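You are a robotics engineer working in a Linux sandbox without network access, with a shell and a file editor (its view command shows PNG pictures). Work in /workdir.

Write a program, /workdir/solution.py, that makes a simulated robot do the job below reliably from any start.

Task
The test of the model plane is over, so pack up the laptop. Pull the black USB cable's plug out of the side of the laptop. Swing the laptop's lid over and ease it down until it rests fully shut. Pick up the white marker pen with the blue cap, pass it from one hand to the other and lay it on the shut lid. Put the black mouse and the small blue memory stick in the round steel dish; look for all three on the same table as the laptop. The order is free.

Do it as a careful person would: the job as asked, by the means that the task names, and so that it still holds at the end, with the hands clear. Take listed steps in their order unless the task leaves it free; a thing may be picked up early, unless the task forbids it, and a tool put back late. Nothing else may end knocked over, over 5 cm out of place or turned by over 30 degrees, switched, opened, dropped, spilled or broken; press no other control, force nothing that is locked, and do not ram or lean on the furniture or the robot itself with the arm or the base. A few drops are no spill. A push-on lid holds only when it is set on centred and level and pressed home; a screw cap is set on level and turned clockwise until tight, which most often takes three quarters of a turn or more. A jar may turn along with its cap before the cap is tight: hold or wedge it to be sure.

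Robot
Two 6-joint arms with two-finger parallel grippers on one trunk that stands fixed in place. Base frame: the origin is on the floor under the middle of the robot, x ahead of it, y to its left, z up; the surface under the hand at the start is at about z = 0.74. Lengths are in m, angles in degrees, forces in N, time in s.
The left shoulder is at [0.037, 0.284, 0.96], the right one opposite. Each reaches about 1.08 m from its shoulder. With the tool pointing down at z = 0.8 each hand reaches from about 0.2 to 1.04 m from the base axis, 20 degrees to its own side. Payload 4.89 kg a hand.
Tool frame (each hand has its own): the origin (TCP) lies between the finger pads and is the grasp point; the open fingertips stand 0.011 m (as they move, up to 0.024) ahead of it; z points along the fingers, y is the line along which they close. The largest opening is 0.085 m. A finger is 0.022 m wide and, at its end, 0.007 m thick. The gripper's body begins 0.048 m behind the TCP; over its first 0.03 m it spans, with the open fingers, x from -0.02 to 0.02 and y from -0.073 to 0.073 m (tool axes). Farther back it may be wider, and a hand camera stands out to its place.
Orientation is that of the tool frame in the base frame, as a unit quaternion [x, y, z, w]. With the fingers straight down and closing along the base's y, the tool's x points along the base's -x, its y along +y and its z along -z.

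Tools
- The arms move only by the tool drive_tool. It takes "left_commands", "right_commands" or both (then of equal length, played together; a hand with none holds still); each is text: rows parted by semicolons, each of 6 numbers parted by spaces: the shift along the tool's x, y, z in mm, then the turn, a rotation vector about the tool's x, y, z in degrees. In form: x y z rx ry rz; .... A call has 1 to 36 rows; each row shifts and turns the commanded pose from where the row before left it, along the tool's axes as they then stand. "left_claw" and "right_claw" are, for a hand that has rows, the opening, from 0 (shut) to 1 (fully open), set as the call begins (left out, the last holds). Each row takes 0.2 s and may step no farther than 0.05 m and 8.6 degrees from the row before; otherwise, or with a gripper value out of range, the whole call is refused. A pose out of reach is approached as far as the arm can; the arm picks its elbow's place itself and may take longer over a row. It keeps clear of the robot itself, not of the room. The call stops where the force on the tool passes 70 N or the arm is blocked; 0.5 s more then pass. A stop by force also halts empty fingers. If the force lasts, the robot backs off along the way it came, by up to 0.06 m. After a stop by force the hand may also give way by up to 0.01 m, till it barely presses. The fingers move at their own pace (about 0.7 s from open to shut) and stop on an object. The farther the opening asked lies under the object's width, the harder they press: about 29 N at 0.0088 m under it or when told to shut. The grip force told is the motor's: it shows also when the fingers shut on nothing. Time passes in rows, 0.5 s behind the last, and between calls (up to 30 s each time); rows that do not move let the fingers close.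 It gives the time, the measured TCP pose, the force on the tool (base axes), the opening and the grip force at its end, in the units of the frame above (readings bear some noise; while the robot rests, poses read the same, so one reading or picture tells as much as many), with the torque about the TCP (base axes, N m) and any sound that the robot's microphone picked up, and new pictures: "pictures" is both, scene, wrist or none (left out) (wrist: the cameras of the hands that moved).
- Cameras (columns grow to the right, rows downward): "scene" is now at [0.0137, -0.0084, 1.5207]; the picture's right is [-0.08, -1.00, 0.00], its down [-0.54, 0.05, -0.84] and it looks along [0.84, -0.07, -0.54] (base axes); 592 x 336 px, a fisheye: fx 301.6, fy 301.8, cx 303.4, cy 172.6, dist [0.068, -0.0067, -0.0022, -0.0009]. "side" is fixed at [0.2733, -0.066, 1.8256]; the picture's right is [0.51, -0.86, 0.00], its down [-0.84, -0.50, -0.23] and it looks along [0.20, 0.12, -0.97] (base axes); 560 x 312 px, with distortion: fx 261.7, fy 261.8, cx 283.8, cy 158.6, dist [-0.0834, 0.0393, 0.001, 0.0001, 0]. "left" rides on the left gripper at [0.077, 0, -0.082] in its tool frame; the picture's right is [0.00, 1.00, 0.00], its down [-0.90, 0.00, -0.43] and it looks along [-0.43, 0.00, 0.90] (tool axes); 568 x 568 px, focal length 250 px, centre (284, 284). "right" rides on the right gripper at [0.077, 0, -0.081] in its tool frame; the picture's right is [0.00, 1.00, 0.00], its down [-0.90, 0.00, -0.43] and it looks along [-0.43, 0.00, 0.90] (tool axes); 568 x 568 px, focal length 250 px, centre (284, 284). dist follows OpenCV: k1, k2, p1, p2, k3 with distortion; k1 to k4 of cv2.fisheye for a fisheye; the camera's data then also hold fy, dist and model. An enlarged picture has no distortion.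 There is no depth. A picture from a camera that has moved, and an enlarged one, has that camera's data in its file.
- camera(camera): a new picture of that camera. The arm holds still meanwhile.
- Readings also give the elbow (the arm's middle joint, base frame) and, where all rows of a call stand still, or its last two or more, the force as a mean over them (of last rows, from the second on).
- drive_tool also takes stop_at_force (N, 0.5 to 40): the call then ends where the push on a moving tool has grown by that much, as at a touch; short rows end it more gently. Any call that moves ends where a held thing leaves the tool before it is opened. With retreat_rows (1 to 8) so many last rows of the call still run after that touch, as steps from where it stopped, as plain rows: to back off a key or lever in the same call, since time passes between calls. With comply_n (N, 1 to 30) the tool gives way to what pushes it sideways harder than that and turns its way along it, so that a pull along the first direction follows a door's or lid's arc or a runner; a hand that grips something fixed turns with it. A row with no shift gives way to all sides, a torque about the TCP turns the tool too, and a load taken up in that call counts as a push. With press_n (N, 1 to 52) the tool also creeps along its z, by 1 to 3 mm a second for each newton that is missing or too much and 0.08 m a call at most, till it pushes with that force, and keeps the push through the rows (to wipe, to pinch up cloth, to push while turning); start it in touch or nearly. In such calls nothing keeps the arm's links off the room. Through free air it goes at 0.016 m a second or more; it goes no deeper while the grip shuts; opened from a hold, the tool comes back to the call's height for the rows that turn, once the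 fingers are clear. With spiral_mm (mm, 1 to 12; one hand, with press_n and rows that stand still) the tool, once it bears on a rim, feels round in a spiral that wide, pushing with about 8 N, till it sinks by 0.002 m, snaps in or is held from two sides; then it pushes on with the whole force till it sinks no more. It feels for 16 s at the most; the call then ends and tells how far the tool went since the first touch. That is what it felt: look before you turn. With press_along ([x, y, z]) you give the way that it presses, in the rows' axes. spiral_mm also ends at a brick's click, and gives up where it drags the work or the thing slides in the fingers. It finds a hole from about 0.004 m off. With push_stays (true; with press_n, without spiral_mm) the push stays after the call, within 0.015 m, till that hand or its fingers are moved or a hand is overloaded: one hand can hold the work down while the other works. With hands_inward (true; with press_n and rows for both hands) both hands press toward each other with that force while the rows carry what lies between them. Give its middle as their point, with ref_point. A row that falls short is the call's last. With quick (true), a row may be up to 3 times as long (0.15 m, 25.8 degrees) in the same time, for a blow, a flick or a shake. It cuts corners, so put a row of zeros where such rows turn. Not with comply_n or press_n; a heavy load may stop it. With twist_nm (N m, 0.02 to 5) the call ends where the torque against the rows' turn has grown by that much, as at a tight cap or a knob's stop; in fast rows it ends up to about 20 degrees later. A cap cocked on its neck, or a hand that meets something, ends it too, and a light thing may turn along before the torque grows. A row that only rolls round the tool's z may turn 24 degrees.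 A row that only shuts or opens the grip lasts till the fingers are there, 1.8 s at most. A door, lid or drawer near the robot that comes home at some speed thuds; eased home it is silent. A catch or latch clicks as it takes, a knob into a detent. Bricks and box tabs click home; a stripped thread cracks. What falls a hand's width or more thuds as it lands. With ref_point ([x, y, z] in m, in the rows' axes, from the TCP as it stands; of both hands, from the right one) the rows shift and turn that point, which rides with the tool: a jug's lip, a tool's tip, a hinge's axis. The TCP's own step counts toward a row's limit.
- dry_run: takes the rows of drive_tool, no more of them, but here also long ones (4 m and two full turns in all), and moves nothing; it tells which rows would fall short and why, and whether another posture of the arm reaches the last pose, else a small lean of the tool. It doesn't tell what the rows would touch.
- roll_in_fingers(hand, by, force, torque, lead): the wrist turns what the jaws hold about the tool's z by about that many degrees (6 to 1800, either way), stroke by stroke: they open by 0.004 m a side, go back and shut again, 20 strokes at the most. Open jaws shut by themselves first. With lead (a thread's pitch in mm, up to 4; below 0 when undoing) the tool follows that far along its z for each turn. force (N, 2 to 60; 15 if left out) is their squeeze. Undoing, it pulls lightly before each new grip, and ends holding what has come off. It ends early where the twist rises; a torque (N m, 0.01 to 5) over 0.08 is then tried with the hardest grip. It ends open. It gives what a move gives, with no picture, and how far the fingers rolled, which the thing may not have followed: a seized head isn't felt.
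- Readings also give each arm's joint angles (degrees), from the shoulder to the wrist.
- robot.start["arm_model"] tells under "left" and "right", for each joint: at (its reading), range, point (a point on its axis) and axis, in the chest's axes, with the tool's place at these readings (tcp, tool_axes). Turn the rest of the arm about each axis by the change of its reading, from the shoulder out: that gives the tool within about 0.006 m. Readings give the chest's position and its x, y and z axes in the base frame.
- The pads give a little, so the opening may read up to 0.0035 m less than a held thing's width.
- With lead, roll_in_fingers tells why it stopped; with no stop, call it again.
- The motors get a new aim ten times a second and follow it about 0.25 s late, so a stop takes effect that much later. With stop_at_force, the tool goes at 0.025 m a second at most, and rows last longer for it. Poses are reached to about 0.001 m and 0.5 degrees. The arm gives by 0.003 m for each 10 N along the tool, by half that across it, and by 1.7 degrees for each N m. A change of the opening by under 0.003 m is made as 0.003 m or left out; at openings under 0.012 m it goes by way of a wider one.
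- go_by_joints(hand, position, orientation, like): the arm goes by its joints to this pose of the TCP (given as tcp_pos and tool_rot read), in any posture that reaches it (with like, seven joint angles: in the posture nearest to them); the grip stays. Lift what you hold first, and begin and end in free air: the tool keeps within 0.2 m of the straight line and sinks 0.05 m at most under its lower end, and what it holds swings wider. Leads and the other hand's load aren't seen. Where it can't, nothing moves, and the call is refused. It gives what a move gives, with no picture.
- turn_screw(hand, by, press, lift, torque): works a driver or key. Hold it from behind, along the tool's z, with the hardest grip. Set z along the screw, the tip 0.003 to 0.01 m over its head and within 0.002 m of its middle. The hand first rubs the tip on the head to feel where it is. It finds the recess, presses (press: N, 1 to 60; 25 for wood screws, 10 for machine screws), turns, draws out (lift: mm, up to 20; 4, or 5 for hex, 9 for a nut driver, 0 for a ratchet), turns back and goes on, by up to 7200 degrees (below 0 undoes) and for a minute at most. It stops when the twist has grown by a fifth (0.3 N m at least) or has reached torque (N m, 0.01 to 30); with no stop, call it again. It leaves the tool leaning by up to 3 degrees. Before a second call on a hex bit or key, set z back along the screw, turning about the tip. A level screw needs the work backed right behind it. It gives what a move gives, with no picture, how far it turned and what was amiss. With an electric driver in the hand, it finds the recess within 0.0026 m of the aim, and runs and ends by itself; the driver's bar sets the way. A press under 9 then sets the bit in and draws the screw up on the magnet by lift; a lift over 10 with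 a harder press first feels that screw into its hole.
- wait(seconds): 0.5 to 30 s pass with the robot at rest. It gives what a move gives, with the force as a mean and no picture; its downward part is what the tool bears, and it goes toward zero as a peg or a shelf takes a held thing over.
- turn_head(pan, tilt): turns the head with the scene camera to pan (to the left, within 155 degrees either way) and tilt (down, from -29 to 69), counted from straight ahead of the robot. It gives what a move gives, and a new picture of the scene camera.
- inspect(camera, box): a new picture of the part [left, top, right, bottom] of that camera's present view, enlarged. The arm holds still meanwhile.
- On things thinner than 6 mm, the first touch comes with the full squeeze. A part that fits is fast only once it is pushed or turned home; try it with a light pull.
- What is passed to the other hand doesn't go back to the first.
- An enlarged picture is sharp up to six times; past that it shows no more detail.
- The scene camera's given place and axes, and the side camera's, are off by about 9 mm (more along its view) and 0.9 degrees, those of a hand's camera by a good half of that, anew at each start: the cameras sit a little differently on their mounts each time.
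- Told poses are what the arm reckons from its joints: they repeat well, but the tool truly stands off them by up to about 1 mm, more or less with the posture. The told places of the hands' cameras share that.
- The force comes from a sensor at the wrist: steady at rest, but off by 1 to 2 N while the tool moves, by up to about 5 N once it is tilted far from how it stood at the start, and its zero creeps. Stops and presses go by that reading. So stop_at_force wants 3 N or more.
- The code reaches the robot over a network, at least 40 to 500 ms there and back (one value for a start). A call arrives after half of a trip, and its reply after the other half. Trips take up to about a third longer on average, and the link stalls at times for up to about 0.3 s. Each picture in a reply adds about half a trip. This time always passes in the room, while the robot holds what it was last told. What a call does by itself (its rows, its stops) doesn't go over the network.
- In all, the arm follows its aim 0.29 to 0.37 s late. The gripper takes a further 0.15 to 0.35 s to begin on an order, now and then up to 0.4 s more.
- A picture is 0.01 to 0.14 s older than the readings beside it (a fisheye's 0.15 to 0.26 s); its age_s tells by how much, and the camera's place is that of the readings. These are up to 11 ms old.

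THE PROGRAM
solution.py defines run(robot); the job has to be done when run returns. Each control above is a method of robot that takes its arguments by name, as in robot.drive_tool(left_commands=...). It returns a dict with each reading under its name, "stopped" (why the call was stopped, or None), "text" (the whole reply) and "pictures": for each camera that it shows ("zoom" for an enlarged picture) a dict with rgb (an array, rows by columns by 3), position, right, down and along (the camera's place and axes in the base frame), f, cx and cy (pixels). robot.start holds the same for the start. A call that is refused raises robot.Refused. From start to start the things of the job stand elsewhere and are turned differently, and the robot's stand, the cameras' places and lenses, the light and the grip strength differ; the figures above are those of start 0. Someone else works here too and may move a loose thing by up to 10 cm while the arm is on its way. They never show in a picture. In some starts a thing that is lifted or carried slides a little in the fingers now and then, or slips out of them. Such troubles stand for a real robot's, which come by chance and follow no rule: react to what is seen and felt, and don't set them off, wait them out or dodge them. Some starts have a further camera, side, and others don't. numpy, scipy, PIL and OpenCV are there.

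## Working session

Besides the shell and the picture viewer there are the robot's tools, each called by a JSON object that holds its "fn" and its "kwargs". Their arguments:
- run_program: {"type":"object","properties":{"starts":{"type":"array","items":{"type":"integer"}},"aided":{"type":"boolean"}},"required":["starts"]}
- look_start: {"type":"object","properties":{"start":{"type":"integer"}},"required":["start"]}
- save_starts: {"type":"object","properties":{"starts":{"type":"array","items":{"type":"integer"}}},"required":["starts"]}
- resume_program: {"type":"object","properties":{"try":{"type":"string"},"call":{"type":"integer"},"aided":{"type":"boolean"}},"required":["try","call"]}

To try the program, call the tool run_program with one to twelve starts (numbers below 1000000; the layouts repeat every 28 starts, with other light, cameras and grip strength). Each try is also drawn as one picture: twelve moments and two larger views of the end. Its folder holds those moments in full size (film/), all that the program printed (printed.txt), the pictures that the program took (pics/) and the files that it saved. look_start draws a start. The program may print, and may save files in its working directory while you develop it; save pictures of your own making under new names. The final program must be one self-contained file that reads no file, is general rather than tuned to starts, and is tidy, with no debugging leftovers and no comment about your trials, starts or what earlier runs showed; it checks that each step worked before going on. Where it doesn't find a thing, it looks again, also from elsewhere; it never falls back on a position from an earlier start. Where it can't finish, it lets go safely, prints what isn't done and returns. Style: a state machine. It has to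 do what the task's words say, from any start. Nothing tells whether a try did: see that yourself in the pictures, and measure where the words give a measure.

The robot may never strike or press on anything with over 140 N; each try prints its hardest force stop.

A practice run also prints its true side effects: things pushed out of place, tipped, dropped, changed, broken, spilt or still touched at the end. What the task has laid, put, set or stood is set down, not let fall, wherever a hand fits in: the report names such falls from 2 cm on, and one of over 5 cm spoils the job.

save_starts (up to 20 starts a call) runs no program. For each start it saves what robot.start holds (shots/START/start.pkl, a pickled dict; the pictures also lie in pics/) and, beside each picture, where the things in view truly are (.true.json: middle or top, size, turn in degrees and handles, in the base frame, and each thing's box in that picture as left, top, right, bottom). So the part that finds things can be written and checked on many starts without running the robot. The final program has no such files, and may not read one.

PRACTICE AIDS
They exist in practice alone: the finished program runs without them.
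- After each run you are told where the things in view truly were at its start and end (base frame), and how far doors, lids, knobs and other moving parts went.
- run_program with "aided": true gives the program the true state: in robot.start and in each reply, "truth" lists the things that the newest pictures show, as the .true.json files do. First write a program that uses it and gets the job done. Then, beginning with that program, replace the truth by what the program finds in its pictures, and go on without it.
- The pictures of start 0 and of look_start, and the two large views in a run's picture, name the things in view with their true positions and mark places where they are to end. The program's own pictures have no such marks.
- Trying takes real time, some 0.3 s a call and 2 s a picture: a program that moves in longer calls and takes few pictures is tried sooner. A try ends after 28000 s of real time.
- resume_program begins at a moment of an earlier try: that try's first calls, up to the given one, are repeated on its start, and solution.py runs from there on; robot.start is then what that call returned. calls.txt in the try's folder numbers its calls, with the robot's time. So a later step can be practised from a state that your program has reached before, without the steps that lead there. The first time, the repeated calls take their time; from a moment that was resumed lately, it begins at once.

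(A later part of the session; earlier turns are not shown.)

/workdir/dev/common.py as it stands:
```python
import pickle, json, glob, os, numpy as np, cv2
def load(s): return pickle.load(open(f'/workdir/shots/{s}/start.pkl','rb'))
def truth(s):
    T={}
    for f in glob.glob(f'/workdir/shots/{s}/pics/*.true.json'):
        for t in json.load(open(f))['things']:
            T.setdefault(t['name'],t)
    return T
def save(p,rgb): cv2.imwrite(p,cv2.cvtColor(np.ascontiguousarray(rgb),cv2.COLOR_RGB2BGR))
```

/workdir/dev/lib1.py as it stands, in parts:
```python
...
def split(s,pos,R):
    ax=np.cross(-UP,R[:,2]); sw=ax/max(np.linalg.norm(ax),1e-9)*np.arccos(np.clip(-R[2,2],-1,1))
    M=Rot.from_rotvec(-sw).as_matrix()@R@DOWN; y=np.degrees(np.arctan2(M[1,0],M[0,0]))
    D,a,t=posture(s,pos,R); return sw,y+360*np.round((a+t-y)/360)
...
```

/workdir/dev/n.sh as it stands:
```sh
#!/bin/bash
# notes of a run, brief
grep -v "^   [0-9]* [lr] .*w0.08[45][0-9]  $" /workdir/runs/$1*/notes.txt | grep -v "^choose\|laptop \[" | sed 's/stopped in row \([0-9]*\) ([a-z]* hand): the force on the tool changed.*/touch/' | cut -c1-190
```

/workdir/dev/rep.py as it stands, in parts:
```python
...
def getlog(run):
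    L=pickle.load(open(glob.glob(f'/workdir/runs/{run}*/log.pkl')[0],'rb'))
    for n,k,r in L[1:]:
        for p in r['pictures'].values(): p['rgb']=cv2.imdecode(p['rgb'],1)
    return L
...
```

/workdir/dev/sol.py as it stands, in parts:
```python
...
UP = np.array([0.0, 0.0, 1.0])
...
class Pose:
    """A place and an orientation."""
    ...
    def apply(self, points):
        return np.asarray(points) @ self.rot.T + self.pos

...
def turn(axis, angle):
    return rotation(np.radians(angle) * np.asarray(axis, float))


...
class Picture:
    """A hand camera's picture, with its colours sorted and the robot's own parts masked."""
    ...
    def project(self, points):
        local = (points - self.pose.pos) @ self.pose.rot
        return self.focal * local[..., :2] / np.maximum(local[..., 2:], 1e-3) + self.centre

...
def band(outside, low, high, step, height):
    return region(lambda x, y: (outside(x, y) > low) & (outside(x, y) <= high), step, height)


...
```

{"fn": "run_program", "kwargs": {"starts": [212,213,214,215,217,218,219]}}

```text
start 212: the program ran to its end; ended at 634 s after 318 calls; force stops 0; side effects: none; picture: runs/026_start212/film.png
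truly, at the start (base frame, m): large data plug middle [0.513, -0.067, 0.748], turned 0.0 degrees; laptop lid middle [0.587, 0.103, 0.859], turned to 108.0 degrees (shut 0.0, open 130.0); marker pen middle [0.374, 0.302, 0.749], turned 176.0 degrees; laptop middle [0.445, 0.103, 0.747], turned 90.0 degrees; wireless mouse middle [0.386, -0.191, 0.758], turned 69.0 degrees; dish top [0.86, -0.065, 0.754], turned 90.0 degrees; usb stick middle [0.35, -0.29, 0.744], turned 90.0 degrees; steel parts dish middle [0.86, -0.065, 0.761], turned 90.0 degrees; small data plug middle [0.562, -0.229, 0.754], turned -159.0 degrees; servo power plug middle [0.552, -0.128, 0.748], turned -93.0 degrees; usb data cable middle [0.495, -0.166, 0.746]; servo power cable middle [0.471, -0.172, 0.746]; cross servo horn middle [0.549, -0.182, 0.742], turned 130.0 degrees; right mouse button middle [0.404, -0.172, 0.764], slid to -0.0 (shut 0.0, open 0.001); cross servo horn middle [0.52, -0.208, 0.742], turned 112.0 degrees; white jumper wire middle [0.497, -0.15, 0.741]
truly, at the end (base frame, m): large data plug middle [0.513, -0.067, 0.748], turned 0.0 degrees; laptop lid middle [0.445, 0.104, 0.76], turned to -0.0 degrees (shut 0.0, open 130.0); marker pen middle [0.374, 0.302, 0.749], turned 176.0 degrees; laptop middle [0.445, 0.104, 0.747], turned 90.0 degrees; wireless mouse middle [0.839, -0.057, 0.777], turned -122.0 degrees; dish top [0.86, -0.065, 0.754], turned 90.0 degrees; usb stick middle [0.857, -0.094, 0.758], turned -100.0 degrees; steel parts dish middle [0.86, -0.065, 0.761], turned 90.0 degrees; soldering station plug middle [0.372, 0.4, 0.818], turned 90.0 degrees; rudder middle [0.665, -0.541, 0.834], turned to 0.0 degrees (shut 0.0, open 30.0); soldering iron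 middle [0.565, 0.52, 0.785], turned -180.0 degrees; hot glue gun cord middle [0.444, 0.634, 0.748]; left elevator middle [0.583, -0.571, 0.76], turned to -0.0 degrees (shut 0.0, open 30.0); soldering iron stand middle [0.54, 0.52, 0.77], turned 90.0 degrees; left aileron middle [0.457, -0.415, 0.768], turned to -0.0 degrees (shut 0.0, open 30.0); soldering station middle [0.535, 0.4, 0.786], turned 90.0 degrees
truly, parts that move: laptop lid turns from 0 (shut) to 130 (open) degrees: 108 at the start, -0 to 108 on the way, -0 at the end; right mouse button slides from 0 (shut) to 1 (open) mm: -0 at the start, -0 to -0 on the way, -0 at the end; rudder turns from 0 (shut) to 30 (open) degrees: 0 at the start, 0 to 0 on the way, 0 at the end; left elevator turns from 0 (shut) to 30 (open) degrees: -0 at the start, -0 to -0 on the way, -0 at the end; left aileron turns from 0 (shut) to 30 (open) degrees: -0 at the start, -0 to -0 on the way, -0 at the end; two key slides from 0 (shut) to 1 (open) mm: -0 at the start, -0 to -0 on the way, -0 at the end; one key slides from 0 (shut) to 1 (open) mm: -0 at the start, -0 to -0 on the way, -0 at the end; three key slides from 0 (shut) to 1 (open) mm: -0 at the start, -0 to -0 on the way, -0 at the end
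FETCH: TEST drop of memory stick at 0.21 roll 25
STOW: TEST drop of memory stick at 0.82 roll -25
FETCH: TEST drop of mouse at 0.46 roll 0
GRASP: the right hand met something on its way in
STOW: TEST drop of mouse at 0.65 roll 0
The laptop is packed up.

start 213: the program ran to its end; ended at 633 s after 288 calls; force stops 0; side effects: mouse tipped; picture: runs/026_start213/film.png
truly, at the start (base frame, m): large data plug middle [0.663, -0.067, 0.748], turned 0.0 degrees; laptop lid middle [0.737, 0.103, 0.859], turned to 108.0 degrees (shut 0.0, open 130.0); marker pen middle [0.57, 0.3, 0.749], turned -180.0 degrees; laptop middle [0.595, 0.103, 0.747], turned 90.0 degrees; wireless mouse middle [0.536, -0.191, 0.758], turned 69.0 degrees; dish top [1.025, -0.052, 0.754], turned -179.0 degrees; usb stick middle [0.5, -0.29, 0.744], turned 90.0 degrees; steel parts dish middle [1.025, -0.052, 0.761], turned -179.0 degrees; soldering station plug middle [0.522, 0.4, 0.818], turned 90.0 degrees; soldering station middle [0.685, 0.4, 0.786], turned 90.0 degrees; ctrl key middle [0.585, 0.235, 0.756], slid to -0.0 (shut 0.0, open 0.001); shift key middle [0.606, 0.225, 0.756], slid to -0.0 (shut 0.0, open 0.001); fn key middle [0.585, 0.215, 0.756], slid to -0.0 (shut 0.0, open 0.001); caps key middle [0.625, 0.23, 0.756], slid to -0.0 (shut 0.0, open 0.001); left mouse button middle [0.535, -0.165, 0.764], slid to -0.0 (shut 0.0, open 0.001); right mouse button middle [0.554, -0.172, 0.764], slid to -0.0 (shut 0.0, open 0.001)
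truly, at the end (base frame, m): large data plug middle [0.663, -0.067, 0.748], turned 0.0 degrees; laptop lid middle [0.595, 0.103, 0.76], turned to -0.0 degrees (shut 0.0, open 130.0); marker pen middle [0.57, 0.3, 0.749], turned -180.0 degrees; laptop middle [0.595, 0.103, 0.747], turned 90.0 degrees; wireless mouse middle [1.028, -0.068, 0.771], turned 37.0 degrees; dish top [1.025, -0.052, 0.754], turned -179.0 degrees; usb stick middle [1.0, -0.025, 0.763], turned 37.0 degrees; steel parts dish middle [1.025, -0.052, 0.761], turned -179.0 degrees; soldering station plug middle [0.522, 0.4, 0.818], turned 90.0 degrees; long cross-head screwdriver middle [0.499, -0.433, 0.748], turned 98.0 degrees; short flat screwdriver middle [0.512, -0.441, 0.747], turned 98.0 degrees; short cross-head screwdriver middle [0.522, -0.435, 0.747], turned 98.0 degrees; hot glue gun cord middle [0.594, 0.634, 0.748]; narrow flat screwdriver middle [0.532, -0.426, 0.748], turned 98.0 degrees; wide flat screwdriver middle [0.544, -0.424, 0.748], turned 98.0 degrees; screwdriver case middle [0.519, -0.424, 0.747], turned 98.0 degrees
truly, parts that move: laptop lid turns from 0 (shut) to 130 (open) degrees: 108 at the start, -0 to 108 on the way, -0 at the end; ctrl key slides from 0 (shut) to 1 (open) mm: -0 at the start, -0 to -0 on the way, -0 at the end; shift key slides from 0 (shut) to 1 (open) mm: -0 at the start, -0 to -0 on the way, -0 at the end; fn key slides from 0 (shut) to 1 (open) mm: -0 at the start, -0 to -0 on the way, -0 at the end; caps key slides from 0 (shut) to 1 (open) mm: -0 at the start, -0 to -0 on the way, -0 at the end; left mouse button slides from 0 (shut) to 1 (open) mm: -0 at the start, -0 to 0.8 on the way, -0 at the end; right mouse button slides from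 0 (shut) to 1 (open) mm: -0 at the start, -0 to 0.8 on the way, -0 at the end; tab key slides from 0 (shut) to 1 (open) mm: -0 at the start, -0 to -0 on the way, -0 at the end
FETCH: TEST drop of memory stick at 0.21 roll 0
STOW: TEST drop of memory stick at 0.31 roll 0
FETCH: TEST drop of mouse at 0.67 roll 0
STOW: TEST drop of mouse at 0.81 roll 0
The laptop is packed up.

start 214: the program ran to its end; ended at 704 s after 377 calls; force stops 0; side effects: mouse tipped; picture: runs/026_start214/film.png
truly, at the start (base frame, m): large data plug middle [0.613, -0.067, 0.748], turned 0.0 degrees; laptop lid middle [0.687, 0.103, 0.859], turned to 108.0 degrees (shut 0.0, open 130.0); marker pen middle [0.475, 0.316, 0.749], turned 4.0 degrees; laptop middle [0.545, 0.103, 0.747], turned 90.0 degrees; wireless mouse middle [0.486, -0.191, 0.758], turned 69.0 degrees; dish top [1.005, -0.045, 0.754], turned 89.0 degrees; usb stick middle [0.45, -0.29, 0.744], turned 90.0 degrees; steel parts dish middle [1.005, -0.045, 0.761], turned 89.0 degrees; soldering station plug middle [0.472, 0.4, 0.818], turned 90.0 degrees; right mouse button middle [0.504, -0.172, 0.764], slid to -0.0 (shut 0.0, open 0.001); left mouse button middle [0.485, -0.165, 0.764], slid to -0.0 (shut 0.0, open 0.001); mouse wheel middle [0.496, -0.166, 0.761], turned to -0.0 degrees (shut 0.0, open 360.0); soldering station middle [0.635, 0.4, 0.786], turned 90.0 degrees; servo power cable middle [0.571, -0.172, 0.746]; usb data cable middle [0.595, -0.166, 0.746]
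truly, at the end (base frame, m): large data plug middle [0.613, -0.067, 0.748], turned 0.0 degrees; laptop lid middle [0.545, 0.104, 0.76], turned to -0.0 degrees (shut 0.0, open 130.0); marker pen middle [0.475, 0.316, 0.749], turned 4.0 degrees; laptop middle [0.545, 0.104, 0.747], turned 90.0 degrees; wireless mouse middle [0.991, -0.032, 0.771], turned -141.0 degrees; dish top [1.005, -0.045, 0.754], turned 89.0 degrees; usb stick middle [1.024, -0.077, 0.763], turned 38.0 degrees; steel parts dish middle [1.005, -0.045, 0.761], turned 89.0 degrees; hot glue gun plug middle [0.472, 0.65, 0.818], turned 90.0 degrees; soldering station plug middle [0.472, 0.4, 0.818], turned 90.0 degrees; hot glue gun cord middle [0.544, 0.634, 0.748]; short flat screwdriver middle [0.462, -0.441, 0.747], turned 98.0 degrees; long cross-head screwdriver middle [0.449, -0.433, 0.748], turned 98.0 degrees; short cross-head screwdriver middle [0.472, -0.435, 0.747], turned 98.0 degrees; narrow flat screwdriver middle [0.482, -0.426, 0.748], turned 98.0 degrees; wide flat screwdriver middle [0.494, -0.424, 0.748], turned 98.0 degrees
truly, parts that move: laptop lid turns from 0 (shut) to 130 (open) degrees: 108 at the start, -0 to 108 on the way, -0 at the end; right mouse button slides from 0 (shut) to 1 (open) mm: -0 at the start, -0 to 0.1 on the way, -0 at the end; left mouse button slides from 0 (shut) to 1 (open) mm: -0 at the start, -0 to 0.8 on the way, -0 at the end; mouse wheel turns from 0 (shut) to 360 (open) degrees: -0 at the start, -5.4 to -0 on the way, -5.2 at the end; left aileron turns from 0 (shut) to 30 (open) degrees: -0 at the start, -0 to -0 on the way, -0 at the end; screwdriver case lid turns from 0 (shut) to 180 (open) degrees: 180 at the start, 180 to 180 on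 the way, 180 at the end; multimeter dial turns from -60 (shut) to 60 (open) degrees: -60 at the start, -60 to -60 on the way, -60 at the end; seven key slides from 0 (shut) to 1 (open) mm: -0 at the start, -0 to -0 on the way, -0 at the end
GRASP: the memory stick no longer lies where it was
FETCH: TEST drop of memory stick at 0.18 roll 25
STOW: TEST drop of memory stick at 0.73 roll -25
FETCH: TEST drop of mouse at 0.52 roll 0
STOW: TEST drop of mouse at 0.56 roll 0
The laptop is packed up.

start 215: the program ran to its end; ended at 591 s after 318 calls; force stops 0; side effects: mouse tipped; picture: runs/026_start215/film.png
truly, at the start (base frame, m): large data plug middle [0.533, -0.081, 0.748], turned -9.0 degrees; laptop lid middle [0.632, 0.076, 0.859], turned to 108.1 degrees (shut 0.0, open 130.0); marker pen middle [0.52, 0.3, 0.749], turned -180.0 degrees; laptop middle [0.492, 0.098, 0.747], turned 81.0 degrees; wireless mouse middle [0.486, -0.191, 0.758], turned 69.0 degrees; dish top [0.96, -0.065, 0.754], turned 90.0 degrees; usb stick middle [0.45, -0.29, 0.744], turned 90.0 degrees; steel parts dish middle [0.96, -0.065, 0.761], turned 90.0 degrees; soldering station plug middle [0.472, 0.4, 0.818], turned 90.0 degrees; soldering station middle [0.635, 0.4, 0.786], turned 90.0 degrees; caps key middle [0.541, 0.218, 0.756], slid to -0.0 (shut 0.0, open 0.001); tab key middle [0.561, 0.218, 0.756], slid to -0.0 (shut 0.0, open 0.001); ctrl key middle [0.503, 0.23, 0.756], slid to -0.0 (shut 0.0, open 0.001); esc key middle [0.58, 0.22, 0.756], slid to -0.0 (shut 0.0, open 0.001); shift key middle [0.522, 0.216, 0.756], slid to -0.0 (shut 0.0, open 0.001); one key middle [0.577, 0.201, 0.756], slid to -0.0 (shut 0.0, open 0.001)
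truly, at the end (base frame, m): large data plug middle [0.533, -0.081, 0.748], turned -9.0 degrees; laptop lid middle [0.492, 0.098, 0.76], turned to -0.0 degrees (shut 0.0, open 130.0); marker pen middle [0.52, 0.3, 0.749], turned -180.0 degrees; laptop middle [0.492, 0.098, 0.747], turned 81.0 degrees; wireless mouse middle [0.944, -0.056, 0.771], turned 37.0 degrees; dish top [0.96, -0.065, 0.754], turned 90.0 degrees; usb stick middle [0.978, -0.098, 0.758], turned 38.0 degrees; steel parts dish middle [0.96, -0.065, 0.761], turned 90.0 degrees; soldering station plug middle [0.472, 0.4, 0.818], turned 90.0 degrees; hot glue gun cord middle [0.544, 0.634, 0.748]; short flat screwdriver middle [0.462, -0.441, 0.747], turned 98.0 degrees; long cross-head screwdriver middle [0.449, -0.433, 0.748], turned 98.0 degrees; short cross-head screwdriver middle [0.472, -0.435, 0.747], turned 98.0 degrees; narrow flat screwdriver middle [0.482, -0.426, 0.748], turned 98.0 degrees; wide flat screwdriver middle [0.494, -0.424, 0.748], turned 98.0 degrees; left aileron middle [0.557, -0.415, 0.768], turned to -0.0 degrees (shut 0.0, open 30.0)
truly, parts that move: laptop lid turns from 0 (shut) to 130 (open) degrees: 108.1 at the start, -0 to 108.1 on the way, -0 at the end; caps key slides from 0 (shut) to 1 (open) mm: -0 at the start, -0 to -0 on the way, -0 at the end; tab key slides from 0 (shut) to 1 (open) mm: -0 at the start, -0 to -0 on the way, -0 at the end; ctrl key slides from 0 (shut) to 1 (open) mm: -0 at the start, -0 to -0 on the way, -0 at the end; esc key slides from 0 (shut) to 1 (open) mm: -0 at the start, -0 to -0 on the way, -0 at the end; shift key slides from 0 (shut) to 1 (open) mm: -0 at the start, -0 to -0 on the way, -0 at the end; one key slides from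 0 (shut) to 1 (open) mm: -0 at the start, -0 to -0 on the way, -0 at the end; left aileron turns from 0 (shut) to 30 (open) degrees: -0 at the start, -0 to -0 on the way, -0 at the end
GRASP: the memory stick no longer lies where it was
FETCH: TEST drop of memory stick at 0.29 roll 0
STOW: TEST drop of memory stick at 0.74 roll 0
FETCH: TEST drop of mouse at 0.54 roll 0
STOW: TEST drop of mouse at 0.34 roll 0
The laptop is packed up.

start 217: the program ran to its end; ended at 603 s after 292 calls; force stops 0; side effects: none; picture: runs/026_start217/film.png
truly, at the start (base frame, m): large data plug middle [0.572, -0.027, 0.749], turned -7.0 degrees; laptop lid middle [0.665, 0.134, 0.859], turned to 108.1 degrees (shut 0.0, open 130.0); marker pen middle [0.47, 0.35, 0.749], turned -180.0 degrees; laptop middle [0.524, 0.15, 0.747], turned 83.0 degrees; wireless mouse middle [0.436, -0.141, 0.758], turned 69.0 degrees; dish top [0.946, -0.009, 0.754], turned -74.0 degrees; usb stick middle [0.4, -0.24, 0.744], turned 90.0 degrees; steel parts dish middle [0.946, -0.009, 0.761], turned -74.0 degrees; soldering station middle [0.585, 0.45, 0.786], turned 90.0 degrees; soldering station plug middle [0.422, 0.45, 0.818], turned 90.0 degrees; esc key middle [0.607, 0.275, 0.756], slid to -0.0 (shut 0.0, open 0.001); tab key middle [0.588, 0.273, 0.756], slid to -0.0 (shut 0.0, open 0.001); caps key middle [0.568, 0.272, 0.756], slid to -0.0 (shut 0.0, open 0.001); one key middle [0.605, 0.256, 0.756], slid to -0.0 (shut 0.0, open 0.001); shift key middle [0.549, 0.269, 0.756], slid to -0.0 (shut 0.0, open 0.001); letter q key middle [0.585, 0.249, 0.756], slid to -0.0 (shut 0.0, open 0.001)
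truly, at the end (base frame, m): large data plug middle [0.572, -0.027, 0.749], turned -7.0 degrees; laptop lid middle [0.524, 0.15, 0.76], turned to -0.0 degrees (shut 0.0, open 130.0); marker pen middle [0.47, 0.35, 0.749], turned -180.0 degrees; laptop middle [0.524, 0.15, 0.747], turned 83.0 degrees; wireless mouse middle [0.929, 0.0, 0.772], turned 40.0 degrees; dish top [0.946, -0.009, 0.754], turned -74.0 degrees; usb stick middle [0.964, -0.038, 0.758], turned -139.0 degrees; steel parts dish middle [0.946, -0.009, 0.761], turned -74.0 degrees; soldering station plug middle [0.422, 0.45, 0.818], turned 90.0 degrees; soldering station middle [0.585, 0.45, 0.786], turned 90.0 degrees; soldering iron middle [0.615, 0.57, 0.785], turned -180.0 degrees; hot glue gun cord middle [0.494, 0.684, 0.748]; soldering iron stand middle [0.59, 0.57, 0.77], turned 90.0 degrees; rudder middle [0.715, -0.491, 0.834], turned to 0.0 degrees (shut 0.0, open 30.0); left elevator middle [0.633, -0.521, 0.76], turned to -0.0 degrees (shut 0.0, open 30.0); short flat screwdriver middle [0.412, -0.391, 0.747], turned 98.0 degrees
truly, parts that move: laptop lid turns from 0 (shut) to 130 (open) degrees: 108.1 at the start, -0 to 108.1 on the way, -0 at the end; esc key slides from 0 (shut) to 1 (open) mm: -0 at the start, -0 to -0 on the way, -0 at the end; tab key slides from 0 (shut) to 1 (open) mm: -0 at the start, -0 to -0 on the way, -0 at the end; caps key slides from 0 (shut) to 1 (open) mm: -0 at the start, -0 to -0 on the way, -0 at the end; one key slides from 0 (shut) to 1 (open) mm: -0 at the start, -0 to -0 on the way, -0 at the end; shift key slides from 0 (shut) to 1 (open) mm: -0 at the start, -0 to -0 on the way, -0 at the end; letter q key slides from 0 (shut) to 1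 (open) mm: -0 at the start, -0 to -0 on the way, -0 at the end; rudder turns from 0 (shut) to 30 (open) degrees: 0 at the start, 0 to 0 on the way, 0 at the end
FETCH: TEST drop of memory stick at 0.74 roll 25
STOW: TEST drop of memory stick at 0.46 roll 25
FETCH: TEST drop of mouse at 0.16 roll 0
STOW: TEST drop of mouse at 0.59 roll 0
The laptop is packed up.

start 218: the program ran to its end; ended at 698 s after 324 calls; force stops 0; side effects: none; picture: runs/026_start218/film.png
truly, at the start (base frame, m): large data plug middle [0.468, -0.078, 0.748], turned 1.0 degrees; laptop lid middle [0.538, 0.094, 0.859], turned to 108.1 degrees (shut 0.0, open 130.0); marker pen middle [0.42, 0.3, 0.749], turned -180.0 degrees; laptop middle [0.396, 0.091, 0.747], turned 91.0 degrees; wireless mouse middle [0.386, -0.191, 0.758], turned 69.0 degrees; dish top [0.917, -0.051, 0.754], turned 10.0 degrees; usb stick middle [0.35, -0.29, 0.744], turned 90.0 degrees; steel parts dish middle [0.917, -0.051, 0.761], turned 10.0 degrees; three key middle [0.462, 0.17, 0.756], slid to -0.0 (shut 0.0, open 0.001); two key middle [0.462, 0.188, 0.756], slid to -0.0 (shut 0.0, open 0.001); four key middle [0.463, 0.151, 0.756], slid to -0.0 (shut 0.0, open 0.001); one key middle [0.462, 0.207, 0.756], slid to -0.0 (shut 0.0, open 0.001); five key middle [0.463, 0.132, 0.756], slid to -0.0 (shut 0.0, open 0.001); esc key middle [0.461, 0.226, 0.756], slid to -0.0 (shut 0.0, open 0.001); letter w key middle [0.443, 0.179, 0.756], slid to -0.0 (shut 0.0, open 0.001); letter e key middle [0.444, 0.16, 0.756], slid to -0.0 (shut 0.0, open 0.001)
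truly, at the end (base frame, m): large data plug middle [0.468, -0.078, 0.748], turned 1.0 degrees; laptop lid middle [0.396, 0.091, 0.76], turned to -0.0 degrees (shut 0.0, open 130.0); marker pen middle [0.42, 0.3, 0.749], turned -180.0 degrees; laptop middle [0.396, 0.091, 0.747], turned 91.0 degrees; wireless mouse middle [0.899, -0.043, 0.772], turned 39.0 degrees; dish top [0.917, -0.051, 0.754], turned 10.0 degrees; usb stick middle [0.936, -0.082, 0.758], turned 39.0 degrees; steel parts dish middle [0.917, -0.051, 0.761], turned 10.0 degrees; hot glue gun plug middle [0.372, 0.65, 0.818], turned 90.0 degrees; soldering station plug middle [0.372, 0.4, 0.818], turned 90.0 degrees; rudder middle [0.665, -0.541, 0.834], turned to 0.0 degrees (shut 0.0, open 30.0); soldering iron middle [0.565, 0.52, 0.785], turned -180.0 degrees; hot glue gun cord middle [0.444, 0.634, 0.748]; left elevator middle [0.583, -0.571, 0.76], turned to -0.0 degrees (shut 0.0, open 30.0); soldering iron stand middle [0.54, 0.52, 0.77], turned 90.0 degrees; soldering station middle [0.535, 0.4, 0.786], turned 90.0 degrees
truly, parts that move: laptop lid turns from 0 (shut) to 130 (open) degrees: 108.1 at the start, -0 to 108.1 on the way, -0 at the end; three key slides from 0 (shut) to 1 (open) mm: -0 at the start, -0 to -0 on the way, -0 at the end; two key slides from 0 (shut) to 1 (open) mm: -0 at the start, -0 to -0 on the way, -0 at the end; four key slides from 0 (shut) to 1 (open) mm: -0 at the start, -0 to -0 on the way, -0 at the end; one key slides from 0 (shut) to 1 (open) mm: -0 at the start, -0 to -0 on the way, -0 at the end; five key slides from 0 (shut) to 1 (open) mm: -0 at the start, -0 to -0 on the way, -0 at the end; esc key slides from 0 (shut) to 1 (open) mm: -0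 at the start, -0 to -0 on the way, -0 at the end; letter w key slides from 0 (shut) to 1 (open) mm: -0 at the start, -0 to -0 on the way, -0 at the end
FETCH: TEST drop of memory stick at 0.25 roll -25
STOW: TEST drop of memory stick at 0.32 roll 25
FETCH: TEST drop of mouse at 0.18 roll 0
STOW: TEST drop of mouse at 0.34 roll 0
The laptop is packed up.

start 219: the program ran to its end; ended at 609 s after 293 calls; force stops 0; side effects: none; picture: runs/026_start219/film.png
truly, at the start (base frame, m): large data plug middle [0.611, -0.063, 0.748], turned 10.0 degrees; laptop lid middle [0.654, 0.117, 0.859], turned to 108.1 degrees (shut 0.0, open 130.0); marker pen middle [0.477, 0.308, 0.749], turned 169.0 degrees; laptop middle [0.514, 0.093, 0.747], turned 100.0 degrees; wireless mouse middle [0.486, -0.191, 0.758], turned 69.0 degrees; dish top [0.96, -0.065, 0.754], turned 90.0 degrees; usb stick middle [0.45, -0.29, 0.744], turned 90.0 degrees; steel parts dish middle [0.96, -0.065, 0.761], turned 90.0 degrees; letter s key middle [0.53, 0.178, 0.756], slid to -0.0 (shut 0.0, open 0.001); letter a key middle [0.527, 0.196, 0.756], slid to -0.0 (shut 0.0, open 0.001); letter w key middle [0.548, 0.187, 0.756], slid to -0.0 (shut 0.0, open 0.001); letter z key middle [0.509, 0.184, 0.756], slid to -0.0 (shut 0.0, open 0.001); letter q key middle [0.544, 0.205, 0.756], slid to -0.0 (shut 0.0, open 0.001); letter x key middle [0.513, 0.165, 0.756], slid to -0.0 (shut 0.0, open 0.001); letter d key middle [0.533, 0.159, 0.756], slid to -0.0 (shut 0.0, open 0.001); letter e key middle [0.551, 0.168, 0.756], slid to -0.0 (shut 0.0, open 0.001)
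truly, at the end (base frame, m): large data plug middle [0.611, -0.063, 0.748], turned 10.0 degrees; laptop lid middle [0.514, 0.093, 0.76], turned to -0.0 degrees (shut 0.0, open 130.0); marker pen middle [0.477, 0.308, 0.749], turned 169.0 degrees; laptop middle [0.514, 0.093, 0.747], turned 100.0 degrees; wireless mouse middle [0.946, -0.055, 0.772], turned -144.0 degrees; dish top [0.96, -0.066, 0.754], turned 90.0 degrees; usb stick middle [0.979, -0.101, 0.758], turned 37.0 degrees; steel parts dish middle [0.96, -0.066, 0.761], turned 90.0 degrees; hot glue gun cord middle [0.544, 0.634, 0.748]; short flat screwdriver middle [0.462, -0.441, 0.747], turned 98.0 degrees; long cross-head screwdriver middle [0.449, -0.433, 0.748], turned 98.0 degrees; short cross-head screwdriver middle [0.472, -0.435, 0.747], turned 98.0 degrees; narrow flat screwdriver middle [0.482, -0.426, 0.748], turned 98.0 degrees; wide flat screwdriver middle [0.494, -0.424, 0.748], turned 98.0 degrees; left aileron middle [0.557, -0.415, 0.768], turned to -0.0 degrees (shut 0.0, open 30.0); screwdriver case middle [0.469, -0.424, 0.747], turned 98.0 degrees
truly, parts that move: laptop lid turns from 0 (shut) to 130 (open) degrees: 108.1 at the start, -0 to 108.1 on the way, -0 at the end; letter s key slides from 0 (shut) to 1 (open) mm: -0 at the start, -0 to -0 on the way, -0 at the end; letter a key slides from 0 (shut) to 1 (open) mm: -0 at the start, -0 to -0 on the way, -0 at the end; letter w key slides from 0 (shut) to 1 (open) mm: -0 at the start, -0 to -0 on the way, -0 at the end; letter z key slides from 0 (shut) to 1 (open) mm: -0 at the start, -0 to -0 on the way, -0 at the end; letter q key slides from 0 (shut) to 1 (open) mm: -0 at the start, -0 to -0 on the way, -0 at the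 end; letter x key slides from 0 (shut) to 1 (open) mm: -0 at the start, -0 to -0 on the way, -0 at the end; letter d key slides from 0 (shut) to 1 (open) mm: -0 at the start, -0 to -0 on the way, -0 at the end
FETCH: TEST drop of memory stick at 0.22 roll -25
STOW: TEST drop of memory stick at 0.73 roll 25
FETCH: TEST drop of mouse at 0.46 roll 0
STOW: TEST drop of mouse at 0.27 roll 0
The laptop is packed up.
```

```bash
cd /workdir/dev && for s in 213 214 215; do echo == $s; ./n.sh 026_start$s | grep -v "^   [0-9]* [lr] t" | awk '/mouse/{f=1} f' | head -60; done; cat t35.py t39.py
```

```text
== 213
  seen mouse [ 0.5365 -0.1897  0.74  ] 68 s0.95 
survey call 163
  seen mouse [ 0.5362 -0.1899  0.74  ] 68 s0.94 
grasp call 181
  close look mouse d[0.1 0.3] yaw0.0 s0.95/0.94
  close look mouse d[-0.6  0. ] yaw-0.5 s0.94/0.94
  grip (np.float64(0.007), -35, 0, 0.075, 0.0)
lift call 187
fetch call 188
   192 ['heard: click, click, click, click']
  SETBACK TEST drop of mouse at 0.67 roll 0
recover call 192
search call 197
  seen mouse [ 0.5711 -0.0525  0.7625] 81 s0.94 
survey call 205
  seen mouse [ 0.5708 -0.0526  0.7625] 81 s0.93 
grasp call 223
  close look mouse d[ 0.3 -0.2] yaw-1.0 s0.95/0.93
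  close look mouse d[0. 0.] yaw0.0 s0.93/0.93
  grip (np.float64(-0.007), -45, 0, 0.075, 0.04)
lift call 229
fetch call 230
stow call 231
   234 ['heard: click, click, click, click']
  SETBACK TEST drop of mouse at 0.81 roll 0
recover call 235
search call 240
  seen mouse [ 0.8283 -0.0393  0.74  ] 68 s0.90 
survey call 248
  seen mouse [ 0.8251 -0.0416  0.7576] 68 s0.96 
grasp call 266
  close look mouse d[ 0.1 -0.2] yaw0.2 s0.98/0.96
  close look mouse d[ 0.1 -0.2] yaw0.5 s0.97/0.96
  grip (np.float64(0.007), -35, 0, 0.075, 0.0)
lift call 272
fetch call 273
stow call 273
   274 ['heard: click']
verify call 278
review call 281
== 214
  seen mouse [ 0.4859 -0.1877  0.74  ] 67 s0.94 
survey call 224
  seen mouse [ 0.4853 -0.1884  0.74  ] 68 s0.94 
grasp call 242
  close look mouse d[ 1.8 -0.4] yaw0.2 s0.95/0.94
  close look mouse d[ 1.2 -0.3] yaw0.2 s0.95/0.94
  grip (np.float64(0.007), -35, 0, 0.075, 0.0)
lift call 248
fetch call 249
   253 ['heard: click, click, click, click']
  SETBACK TEST drop of mouse at 0.52 roll 0
recover call 253
   255 ['heard: click, click']
search call 258
  seen mouse [ 0.5031 -0.092   0.7625] 63 s0.91 
survey call 268
  seen mouse [ 0.5036 -0.0879  0.7514] 65 s0.91 
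grasp call 286
  close look mouse d[-0.9 -1. ] yaw-3.2 s0.94/0.91
  close look mouse d[-0.6 -1.1] yaw-2.2 s0.94/0.91
  grip (np.float64(-0.007), -45, 0, 0.075, 0.04)
lift call 292
fetch call 293
stow call 294
   298 ['heard: click, click']
  SETBACK TEST drop of mouse at 0.56 roll 0
recover call 298
search call 303
  seen mouse [ 0.8224 -0.0814  0.7625] -144 s0.88 
survey call 336
  seen mouse [ 0.8281 -0.0821  0.7548] -144 s0.90 
grasp call 355
  close look mouse d[-0.8  0.6] yaw-1.5 s0.89/0.90
  close look mouse d[-1.1  0.2] yaw-2.7 s0.89/0.90
  grip (np.float64(-0.007), -35, 0, 0.075, 0.0)
lift call 361
fetch call 362
stow call 362
verify call 367
review call 370
== 215
  seen mouse [ 0.4857 -0.1896  0.74  ] 68 s0.92 
survey call 193
  seen mouse [ 0.4857 -0.1898  0.74  ] 68 s0.93 
grasp call 211
  close look mouse d[ 1.4 -0.2] yaw1.7 s0.95/0.93
  close look mouse d[1.8 0.2] yaw0.5 s0.95/0.93
  grip (np.float64(0.007), -35, 0, 0.075, 0.0)
lift call 217
fetch call 218
  SETBACK TEST drop of mouse at 0.54 roll 0
recover call 222
search call 227
  seen mouse [ 0.4682 -0.1164  0.74  ] 103 s0.93 
survey call 235
  seen mouse [ 0.4677 -0.1168  0.74  ] 103 s0.94 
grasp call 253
  close look mouse d[ 1.7 -0.4] yaw1.0 s0.95/0.94
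  close look mouse d[ 1.5 -0.1] yaw0.7 s0.95/0.94
  grip (np.float64(0.007), -35, 0, 0.075, 0.0)
lift call 259
fetch call 260
stow call 261
   264 ['heard: click, click, click, click']
   265 ['heard: click, click, click']
  SETBACK TEST drop of mouse at 0.34 roll 0
recover call 265
search call 270
  seen mouse [0.6646 0.0194 0.7625] 132 s0.93 
survey call 278
  seen mouse [0.6672 0.0195 0.7533] 128 s0.96 
grasp call 296
  close look mouse d[ 0.6 -0.5] yaw1.0 s0.98/0.96
  close look mouse d[ 0.9 -0.4] yaw0.5 s0.98/0.96
  grip (np.float64(0.007), -35, 0, 0.075, 0.0)
lift call 302
fetch call 303
stow call 303
verify call 308
review call 311
from rep import *
job,pics=replay(sys.argv[1])
ks=[int(k) for k in sys.argv[2:]]
ims=[]
for k in ks:
    p=pics[k]; c=p.project(np.array([*job.dish.pos[:2],DISH_FLOOR])).clip(80,488).astype(int)
    im=np.uint8((p.rgb/255)**0.7*255)[c[1]-80:c[1]+80,c[0]-80:c[0]+80]
    ims.append(cv2.resize(im,None,fx=2.5,fy=2.5,interpolation=cv2.INTER_CUBIC))
save('v/a.png',np.hstack(ims)); print(sorted(pics)); print({t.name:(p.pos.round(3),round(bearing(p.rot[:,0]))) for t,p in job.stowed.items()},job.dish.pos)
# crops of the pictures after a call, about a point:  run call x y [count]
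from rep import *
ims=[]
args=sys.argv[1:]
while args:
    run,call,x,y,n=args[:5]; args=args[5:]
    L=getlog(run); row=[]
    for i in range(int(call),len(L)):
        if L[i][0]!='camera': continue
        d=list(L[i][2]['pictures'].values())[0]; p=Picture(d,np.ones(3,np.float32),None,np.zeros((0,4)))
        c=p.project(np.array([float(x),float(y),0.76]))
        if (c<70).any() or (c>498).any() or c[1]>420 or np.linalg.norm(p.pose.pos-[float(x),float(y),0.76])>0.42: continue
        c=c.astype(int); im=np.uint8((p.rgb/255)**0.6*255)[c[1]-70:c[1]+70,c[0]-70:c[0]+70]
        row.append(cv2.resize(im,(300,300),interpolation=cv2.INTER_CUBIC))
        if len(row)==int(n): break
    while len(row)<int(n): row.append(np.zeros((300,300,3),np.uint8))
    ims.append(np.hstack(row))
save('v/a.png',np.vstack(ims))
```

```bash
cd /workdir/dev && python3 t39.py 026_start213 248 0.825 -0.04 4 026_start214 268 0.5036 -0.088 4 026_start214 336 0.828 -0.082 4 026_start215 278 0.667 0.0195 4
```

```text
(no output)
```

View /workdir/dev/v/a.png

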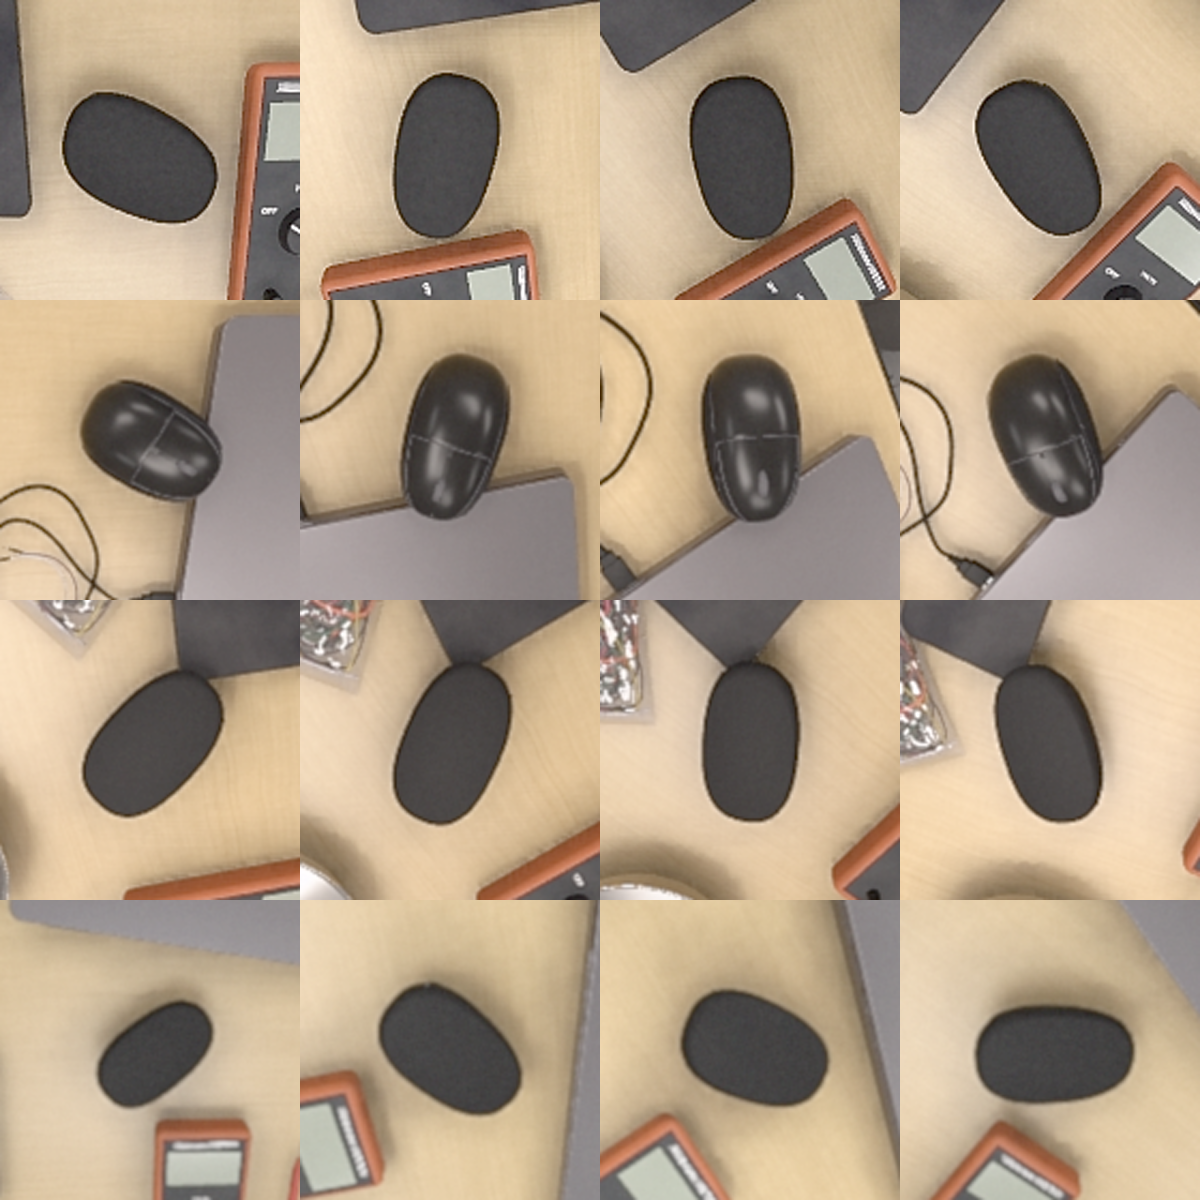

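```bash
cd /workdir/runs && grep -l "slipped\|sliding" 0*/printed.txt | while read f; do echo $f; grep "slipped\|sliding" $f; done; ls -d 0* | cut -c1-3 | uniq -c | tr '\n' ' '
```

```text
007_start66/printed.txt
LIFT: the mouse slipped out of the right hand
LIFT: the marker slipped out of the left hand
011_start153/printed.txt
LIFT: the marker slipped out of the left hand
013_start167/printed.txt
LIFT: the mouse slipped out of the right hand
013_start177/printed.txt
LIFT: the mouse slipped out of the right hand
014_start195/printed.txt
LIFT: the marker slipped out of the left hand
015_start180/printed.txt
STOW: the memory stick slipped out of the right hand
LIFT: the marker slipped out of the left hand
015_start181/printed.txt
STOW: the memory stick slipped out of the right hand
016_start188/printed.txt
LIFT: the mouse slipped out of the right hand
021_start210/printed.txt
LIFT: the mouse slipped out of the right hand
023_start225/printed.txt
LIFT: the marker slipped out of the left hand
023_start228/printed.txt
STOW: the memory stick slipped out of the right hand
024_start218/printed.txt
LIFT: the mouse slipped out of the right hand
LIFT: the mouse is sliding out of the fingers
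025_start212/printed.txt
LIFT: the mouse slipped out of the right hand
      1 003       1 004       2 005       1 006       3 007       1 008       1 009       8 010      12 011       6 012       7 013       7 014       7 015       7 016       1 017       1 018       1 019       7 020       4 021       7 022       7 023       7 024       7 025       7 026 
```

```bash
cd /workdir/dev && cat rep.py | head -60; cat > t40.py <<'EOF'
from rep import *
import glob,re,os
def outline(x, y): return (np.abs(x / 0.047) ** 2.5 + np.abs(y / (0.0285 - 0.05 * x)) ** 2.5) ** 0.4
core=band(outline,0,0.65,0.0015,0.022)
for d in sorted(glob.glob('/workdir/runs/02[0-6]*')+glob.glob('/workdir/runs/01[4-6]*')):
    if not os.path.exists(d+'/notes.txt'): continue
    lines=open(d+'/notes.txt').read().split('\n'); L=None
    for i,l in enumerate(lines):
        if l.startswith('survey call'):
            a=int(l.split()[-1]); j=i+1
            while j<len(lines) and lines[j].startswith('  ') and not lines[j].startswith('  seen'): j+=1
            m=re.match(r'  seen mouse \[(.*)\] (-?\d+) s(\S+) ?(\w*)',lines[j])
            if not m or any('SETBACK' in x for x in lines[i:j]): continue
            b=int(lines[j+1].split()[-1]) if 'call' in lines[j+1] else a+20
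            L=L or getlog(os.path.basename(d)); pos=np.array(m[1].split(),float); fr=Pose(pos,turn(UP,float(m[2])))
            v=[]
            for k in range(a+1,b+1):
                if L[k][0]!='camera': continue
                data=list(L[k][2]['pictures'].values())[0]; p=Picture(data,np.ones(3,np.float32),None,np.zeros((0,4)))
                g=cv2.GaussianBlur(p.rgb.astype(np.float32).mean(2),(0,0),1.0)
                s=cv2.remap(g,np.float32(p.project(fr.apply(core)))[None],None,cv2.INTER_LINEAR)[0]
                v.append((np.percentile(s,98)+5)/(np.percentile(s,30)+5))
            print(os.path.basename(d),a,pos[2],m[3],m[4],'%.2f'%np.median(v),np.round([min(v),max(v)],2))
EOF
OWN=1 python3 t40.py 2>&1 | awk '{print $(NF-2), $0}' | sort -n | head -24
```

```text
from common import *
import sys,time
if os.environ.get('OWN'):
    import types
    sol=types.ModuleType('sol'); sys.modules['sol']=sol
    exec(open(glob.glob(f'/workdir/runs/{sys.argv[1]}*/solution.py')[0]).read(),sol.__dict__)
from sol import *
def getlog(run):
    L=pickle.load(open(glob.glob(f'/workdir/runs/{run}*/log.pkl')[0],'rb'))
    for n,k,r in L[1:]:
        for p in r['pictures'].values(): p['rgb']=cv2.imdecode(p['rgb'],1)
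    return L
class Done(BaseException): pass
class Fake:
    class Refused(Exception): pass
    def __init__(s,L,upto=None): s.L=L; s.i=0; s.start=L[0][2]; s.upto=upto or len(L)-1
    def __getattr__(s,name):
        def call(**k):
            if s.i>=s.upto: raise Done
            s.i+=1; n,_,r=s.L[s.i]
            assert n==name,(s.i,n,name)
            return r
        return call
def replay(run,upto=None):
    f=Fake(getlog(run),upto); job=Job(f); pics={}
    look=Hand.look
    def spy(h): p=look(h); pics[f.i]=p; return p
    Hand.look=spy
    try: job.run()
    except Done: pass
    finally: Hand.look=look
    return job,pics
def outline(p):
    im=np.uint8((p.rgb/255)**0.6*255); c,_=cv2.findContours(p.clear,cv2.RETR_LIST,cv2.CHAIN_APPROX_NONE); cv2.drawContours(im,c,-1,(255,0,0)); return im
def classes(p):
    k=lambda n:p.colours[n][...,0][...,None]/255
    return np.uint8(np.clip(k('wood')*[200,160,0]+k('blue')*[0,0,255]+k('dark')*[120,0,0]+k('grey')*[0,110,0]+k('white')*[255,145,255],0,255))
def show(H): return cv2.applyColorMap(np.uint8(np.clip((H-0.74)/0.16,0,1)*255),cv2.COLORMAP_TURBO)[...,::-1]
def overlay(p,shape,pose,k=3,half=110,frame=BASE):
    im=cv2.resize(outline(p),None,fx=k,fy=k,interpolation=cv2.INTER_CUBIC)
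    for (kind,w,pts),c in zip(shape.parts,[(0,255,0),(0,255,255),(255,0,0),(255,255,0),(255,0,255),(0,0,255)]):
        for q in p.project(frame.apply(pose.apply(pts))): cv2.circle(im,(int(q[0]*k+k/2),int(q[1]*k+k/2)),1,c,-1)
    c=p.project(frame.apply(pose.pos)).clip(half,568-half).astype(int)
    return im[(c[1]-half)*k:(c[1]+half)*k,(c[0]-half)*k:(c[0]+half)*k]
recent Traceback (most recent call last):
rep     from rep import *
1,   File "/workdir/dev/t40.py", line 1, in <module>
6,   File "/workdir/dev/rep.py", line 6, in <module>awk: cmd. line:1: (FILENAME=- FNR=5) fatal: attempt to access field -1
```

```bash
cd /workdir/dev && sed -i "s/print(os.path.basename(d),a,pos\[2\],m\[3\],m\[4\],'%.2f'%np.median(v),/print('%.2f'%np.median(v),os.path.basename(d),a,pos[2],m[3],m[4],/" t40.py && python3 t40.py 2>&1 | sort -n > v/t40.txt; wc -l v/t40.txt; head -24 v/t40.txt
```

```text
128 v/t40.txt
1.08 026_start213 248 0.7576 0.96  [1.05 1.1 ]
1.08 026_start215 278 0.7533 0.96  [1.06 1.14]
1.09 026_start214 336 0.7548 0.90  [1.05 1.14]
1.38 025_start217 361 0.7625 0.82  [1.2  2.87]
1.38 025_start217 421 0.7625 0.82  [1.2  2.04]
1.38 025_start217 535 0.7625 0.82  [1.19 3.16]
1.40 025_start217 593 0.7625 0.81  [1.22 3.03]
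1.41 025_start217 653 0.7625 0.81  [1.2  2.86]
2.40 025_start215 592 0.7464 0.81  [1.89 3.23]
2.77 026_start215 235 0.74 0.94  [2.62 2.92]
2.78 024_start215 260 0.74 0.90  [2.54 3.2 ]
2.79 024_start215 190 0.74 0.90  [2.54 3.15]
2.79 024_start215 225 0.74 0.90  [2.54 3.16]
2.81 024_start215 157 0.74 0.90  [2.55 3.14]
2.81 024_start215 328 0.74 0.90  [2.56 3.18]
2.81 026_start212 126 0.74 0.94  [2.68 3.06]
2.81 026_start212 278 0.74 0.95  [2.48 3.21]
2.83 022_start212 76 0.74 0.94  [2.7  3.13]
2.83 024_start215 293 0.74 0.90  [2.55 3.18]
2.83 025_start212 202 0.74 0.94  [2.74 3.15]
2.84 024_start212 117 0.74 0.94  [2.65 3.09]
2.85 026_start218 283 0.74 0.94  [2.54 3.2 ]
2.86 014_start176 73 0.74 0.94  [2.62 3.09]
2.86 016_start188 140 0.74 0.94  [2.73 3.06]
```

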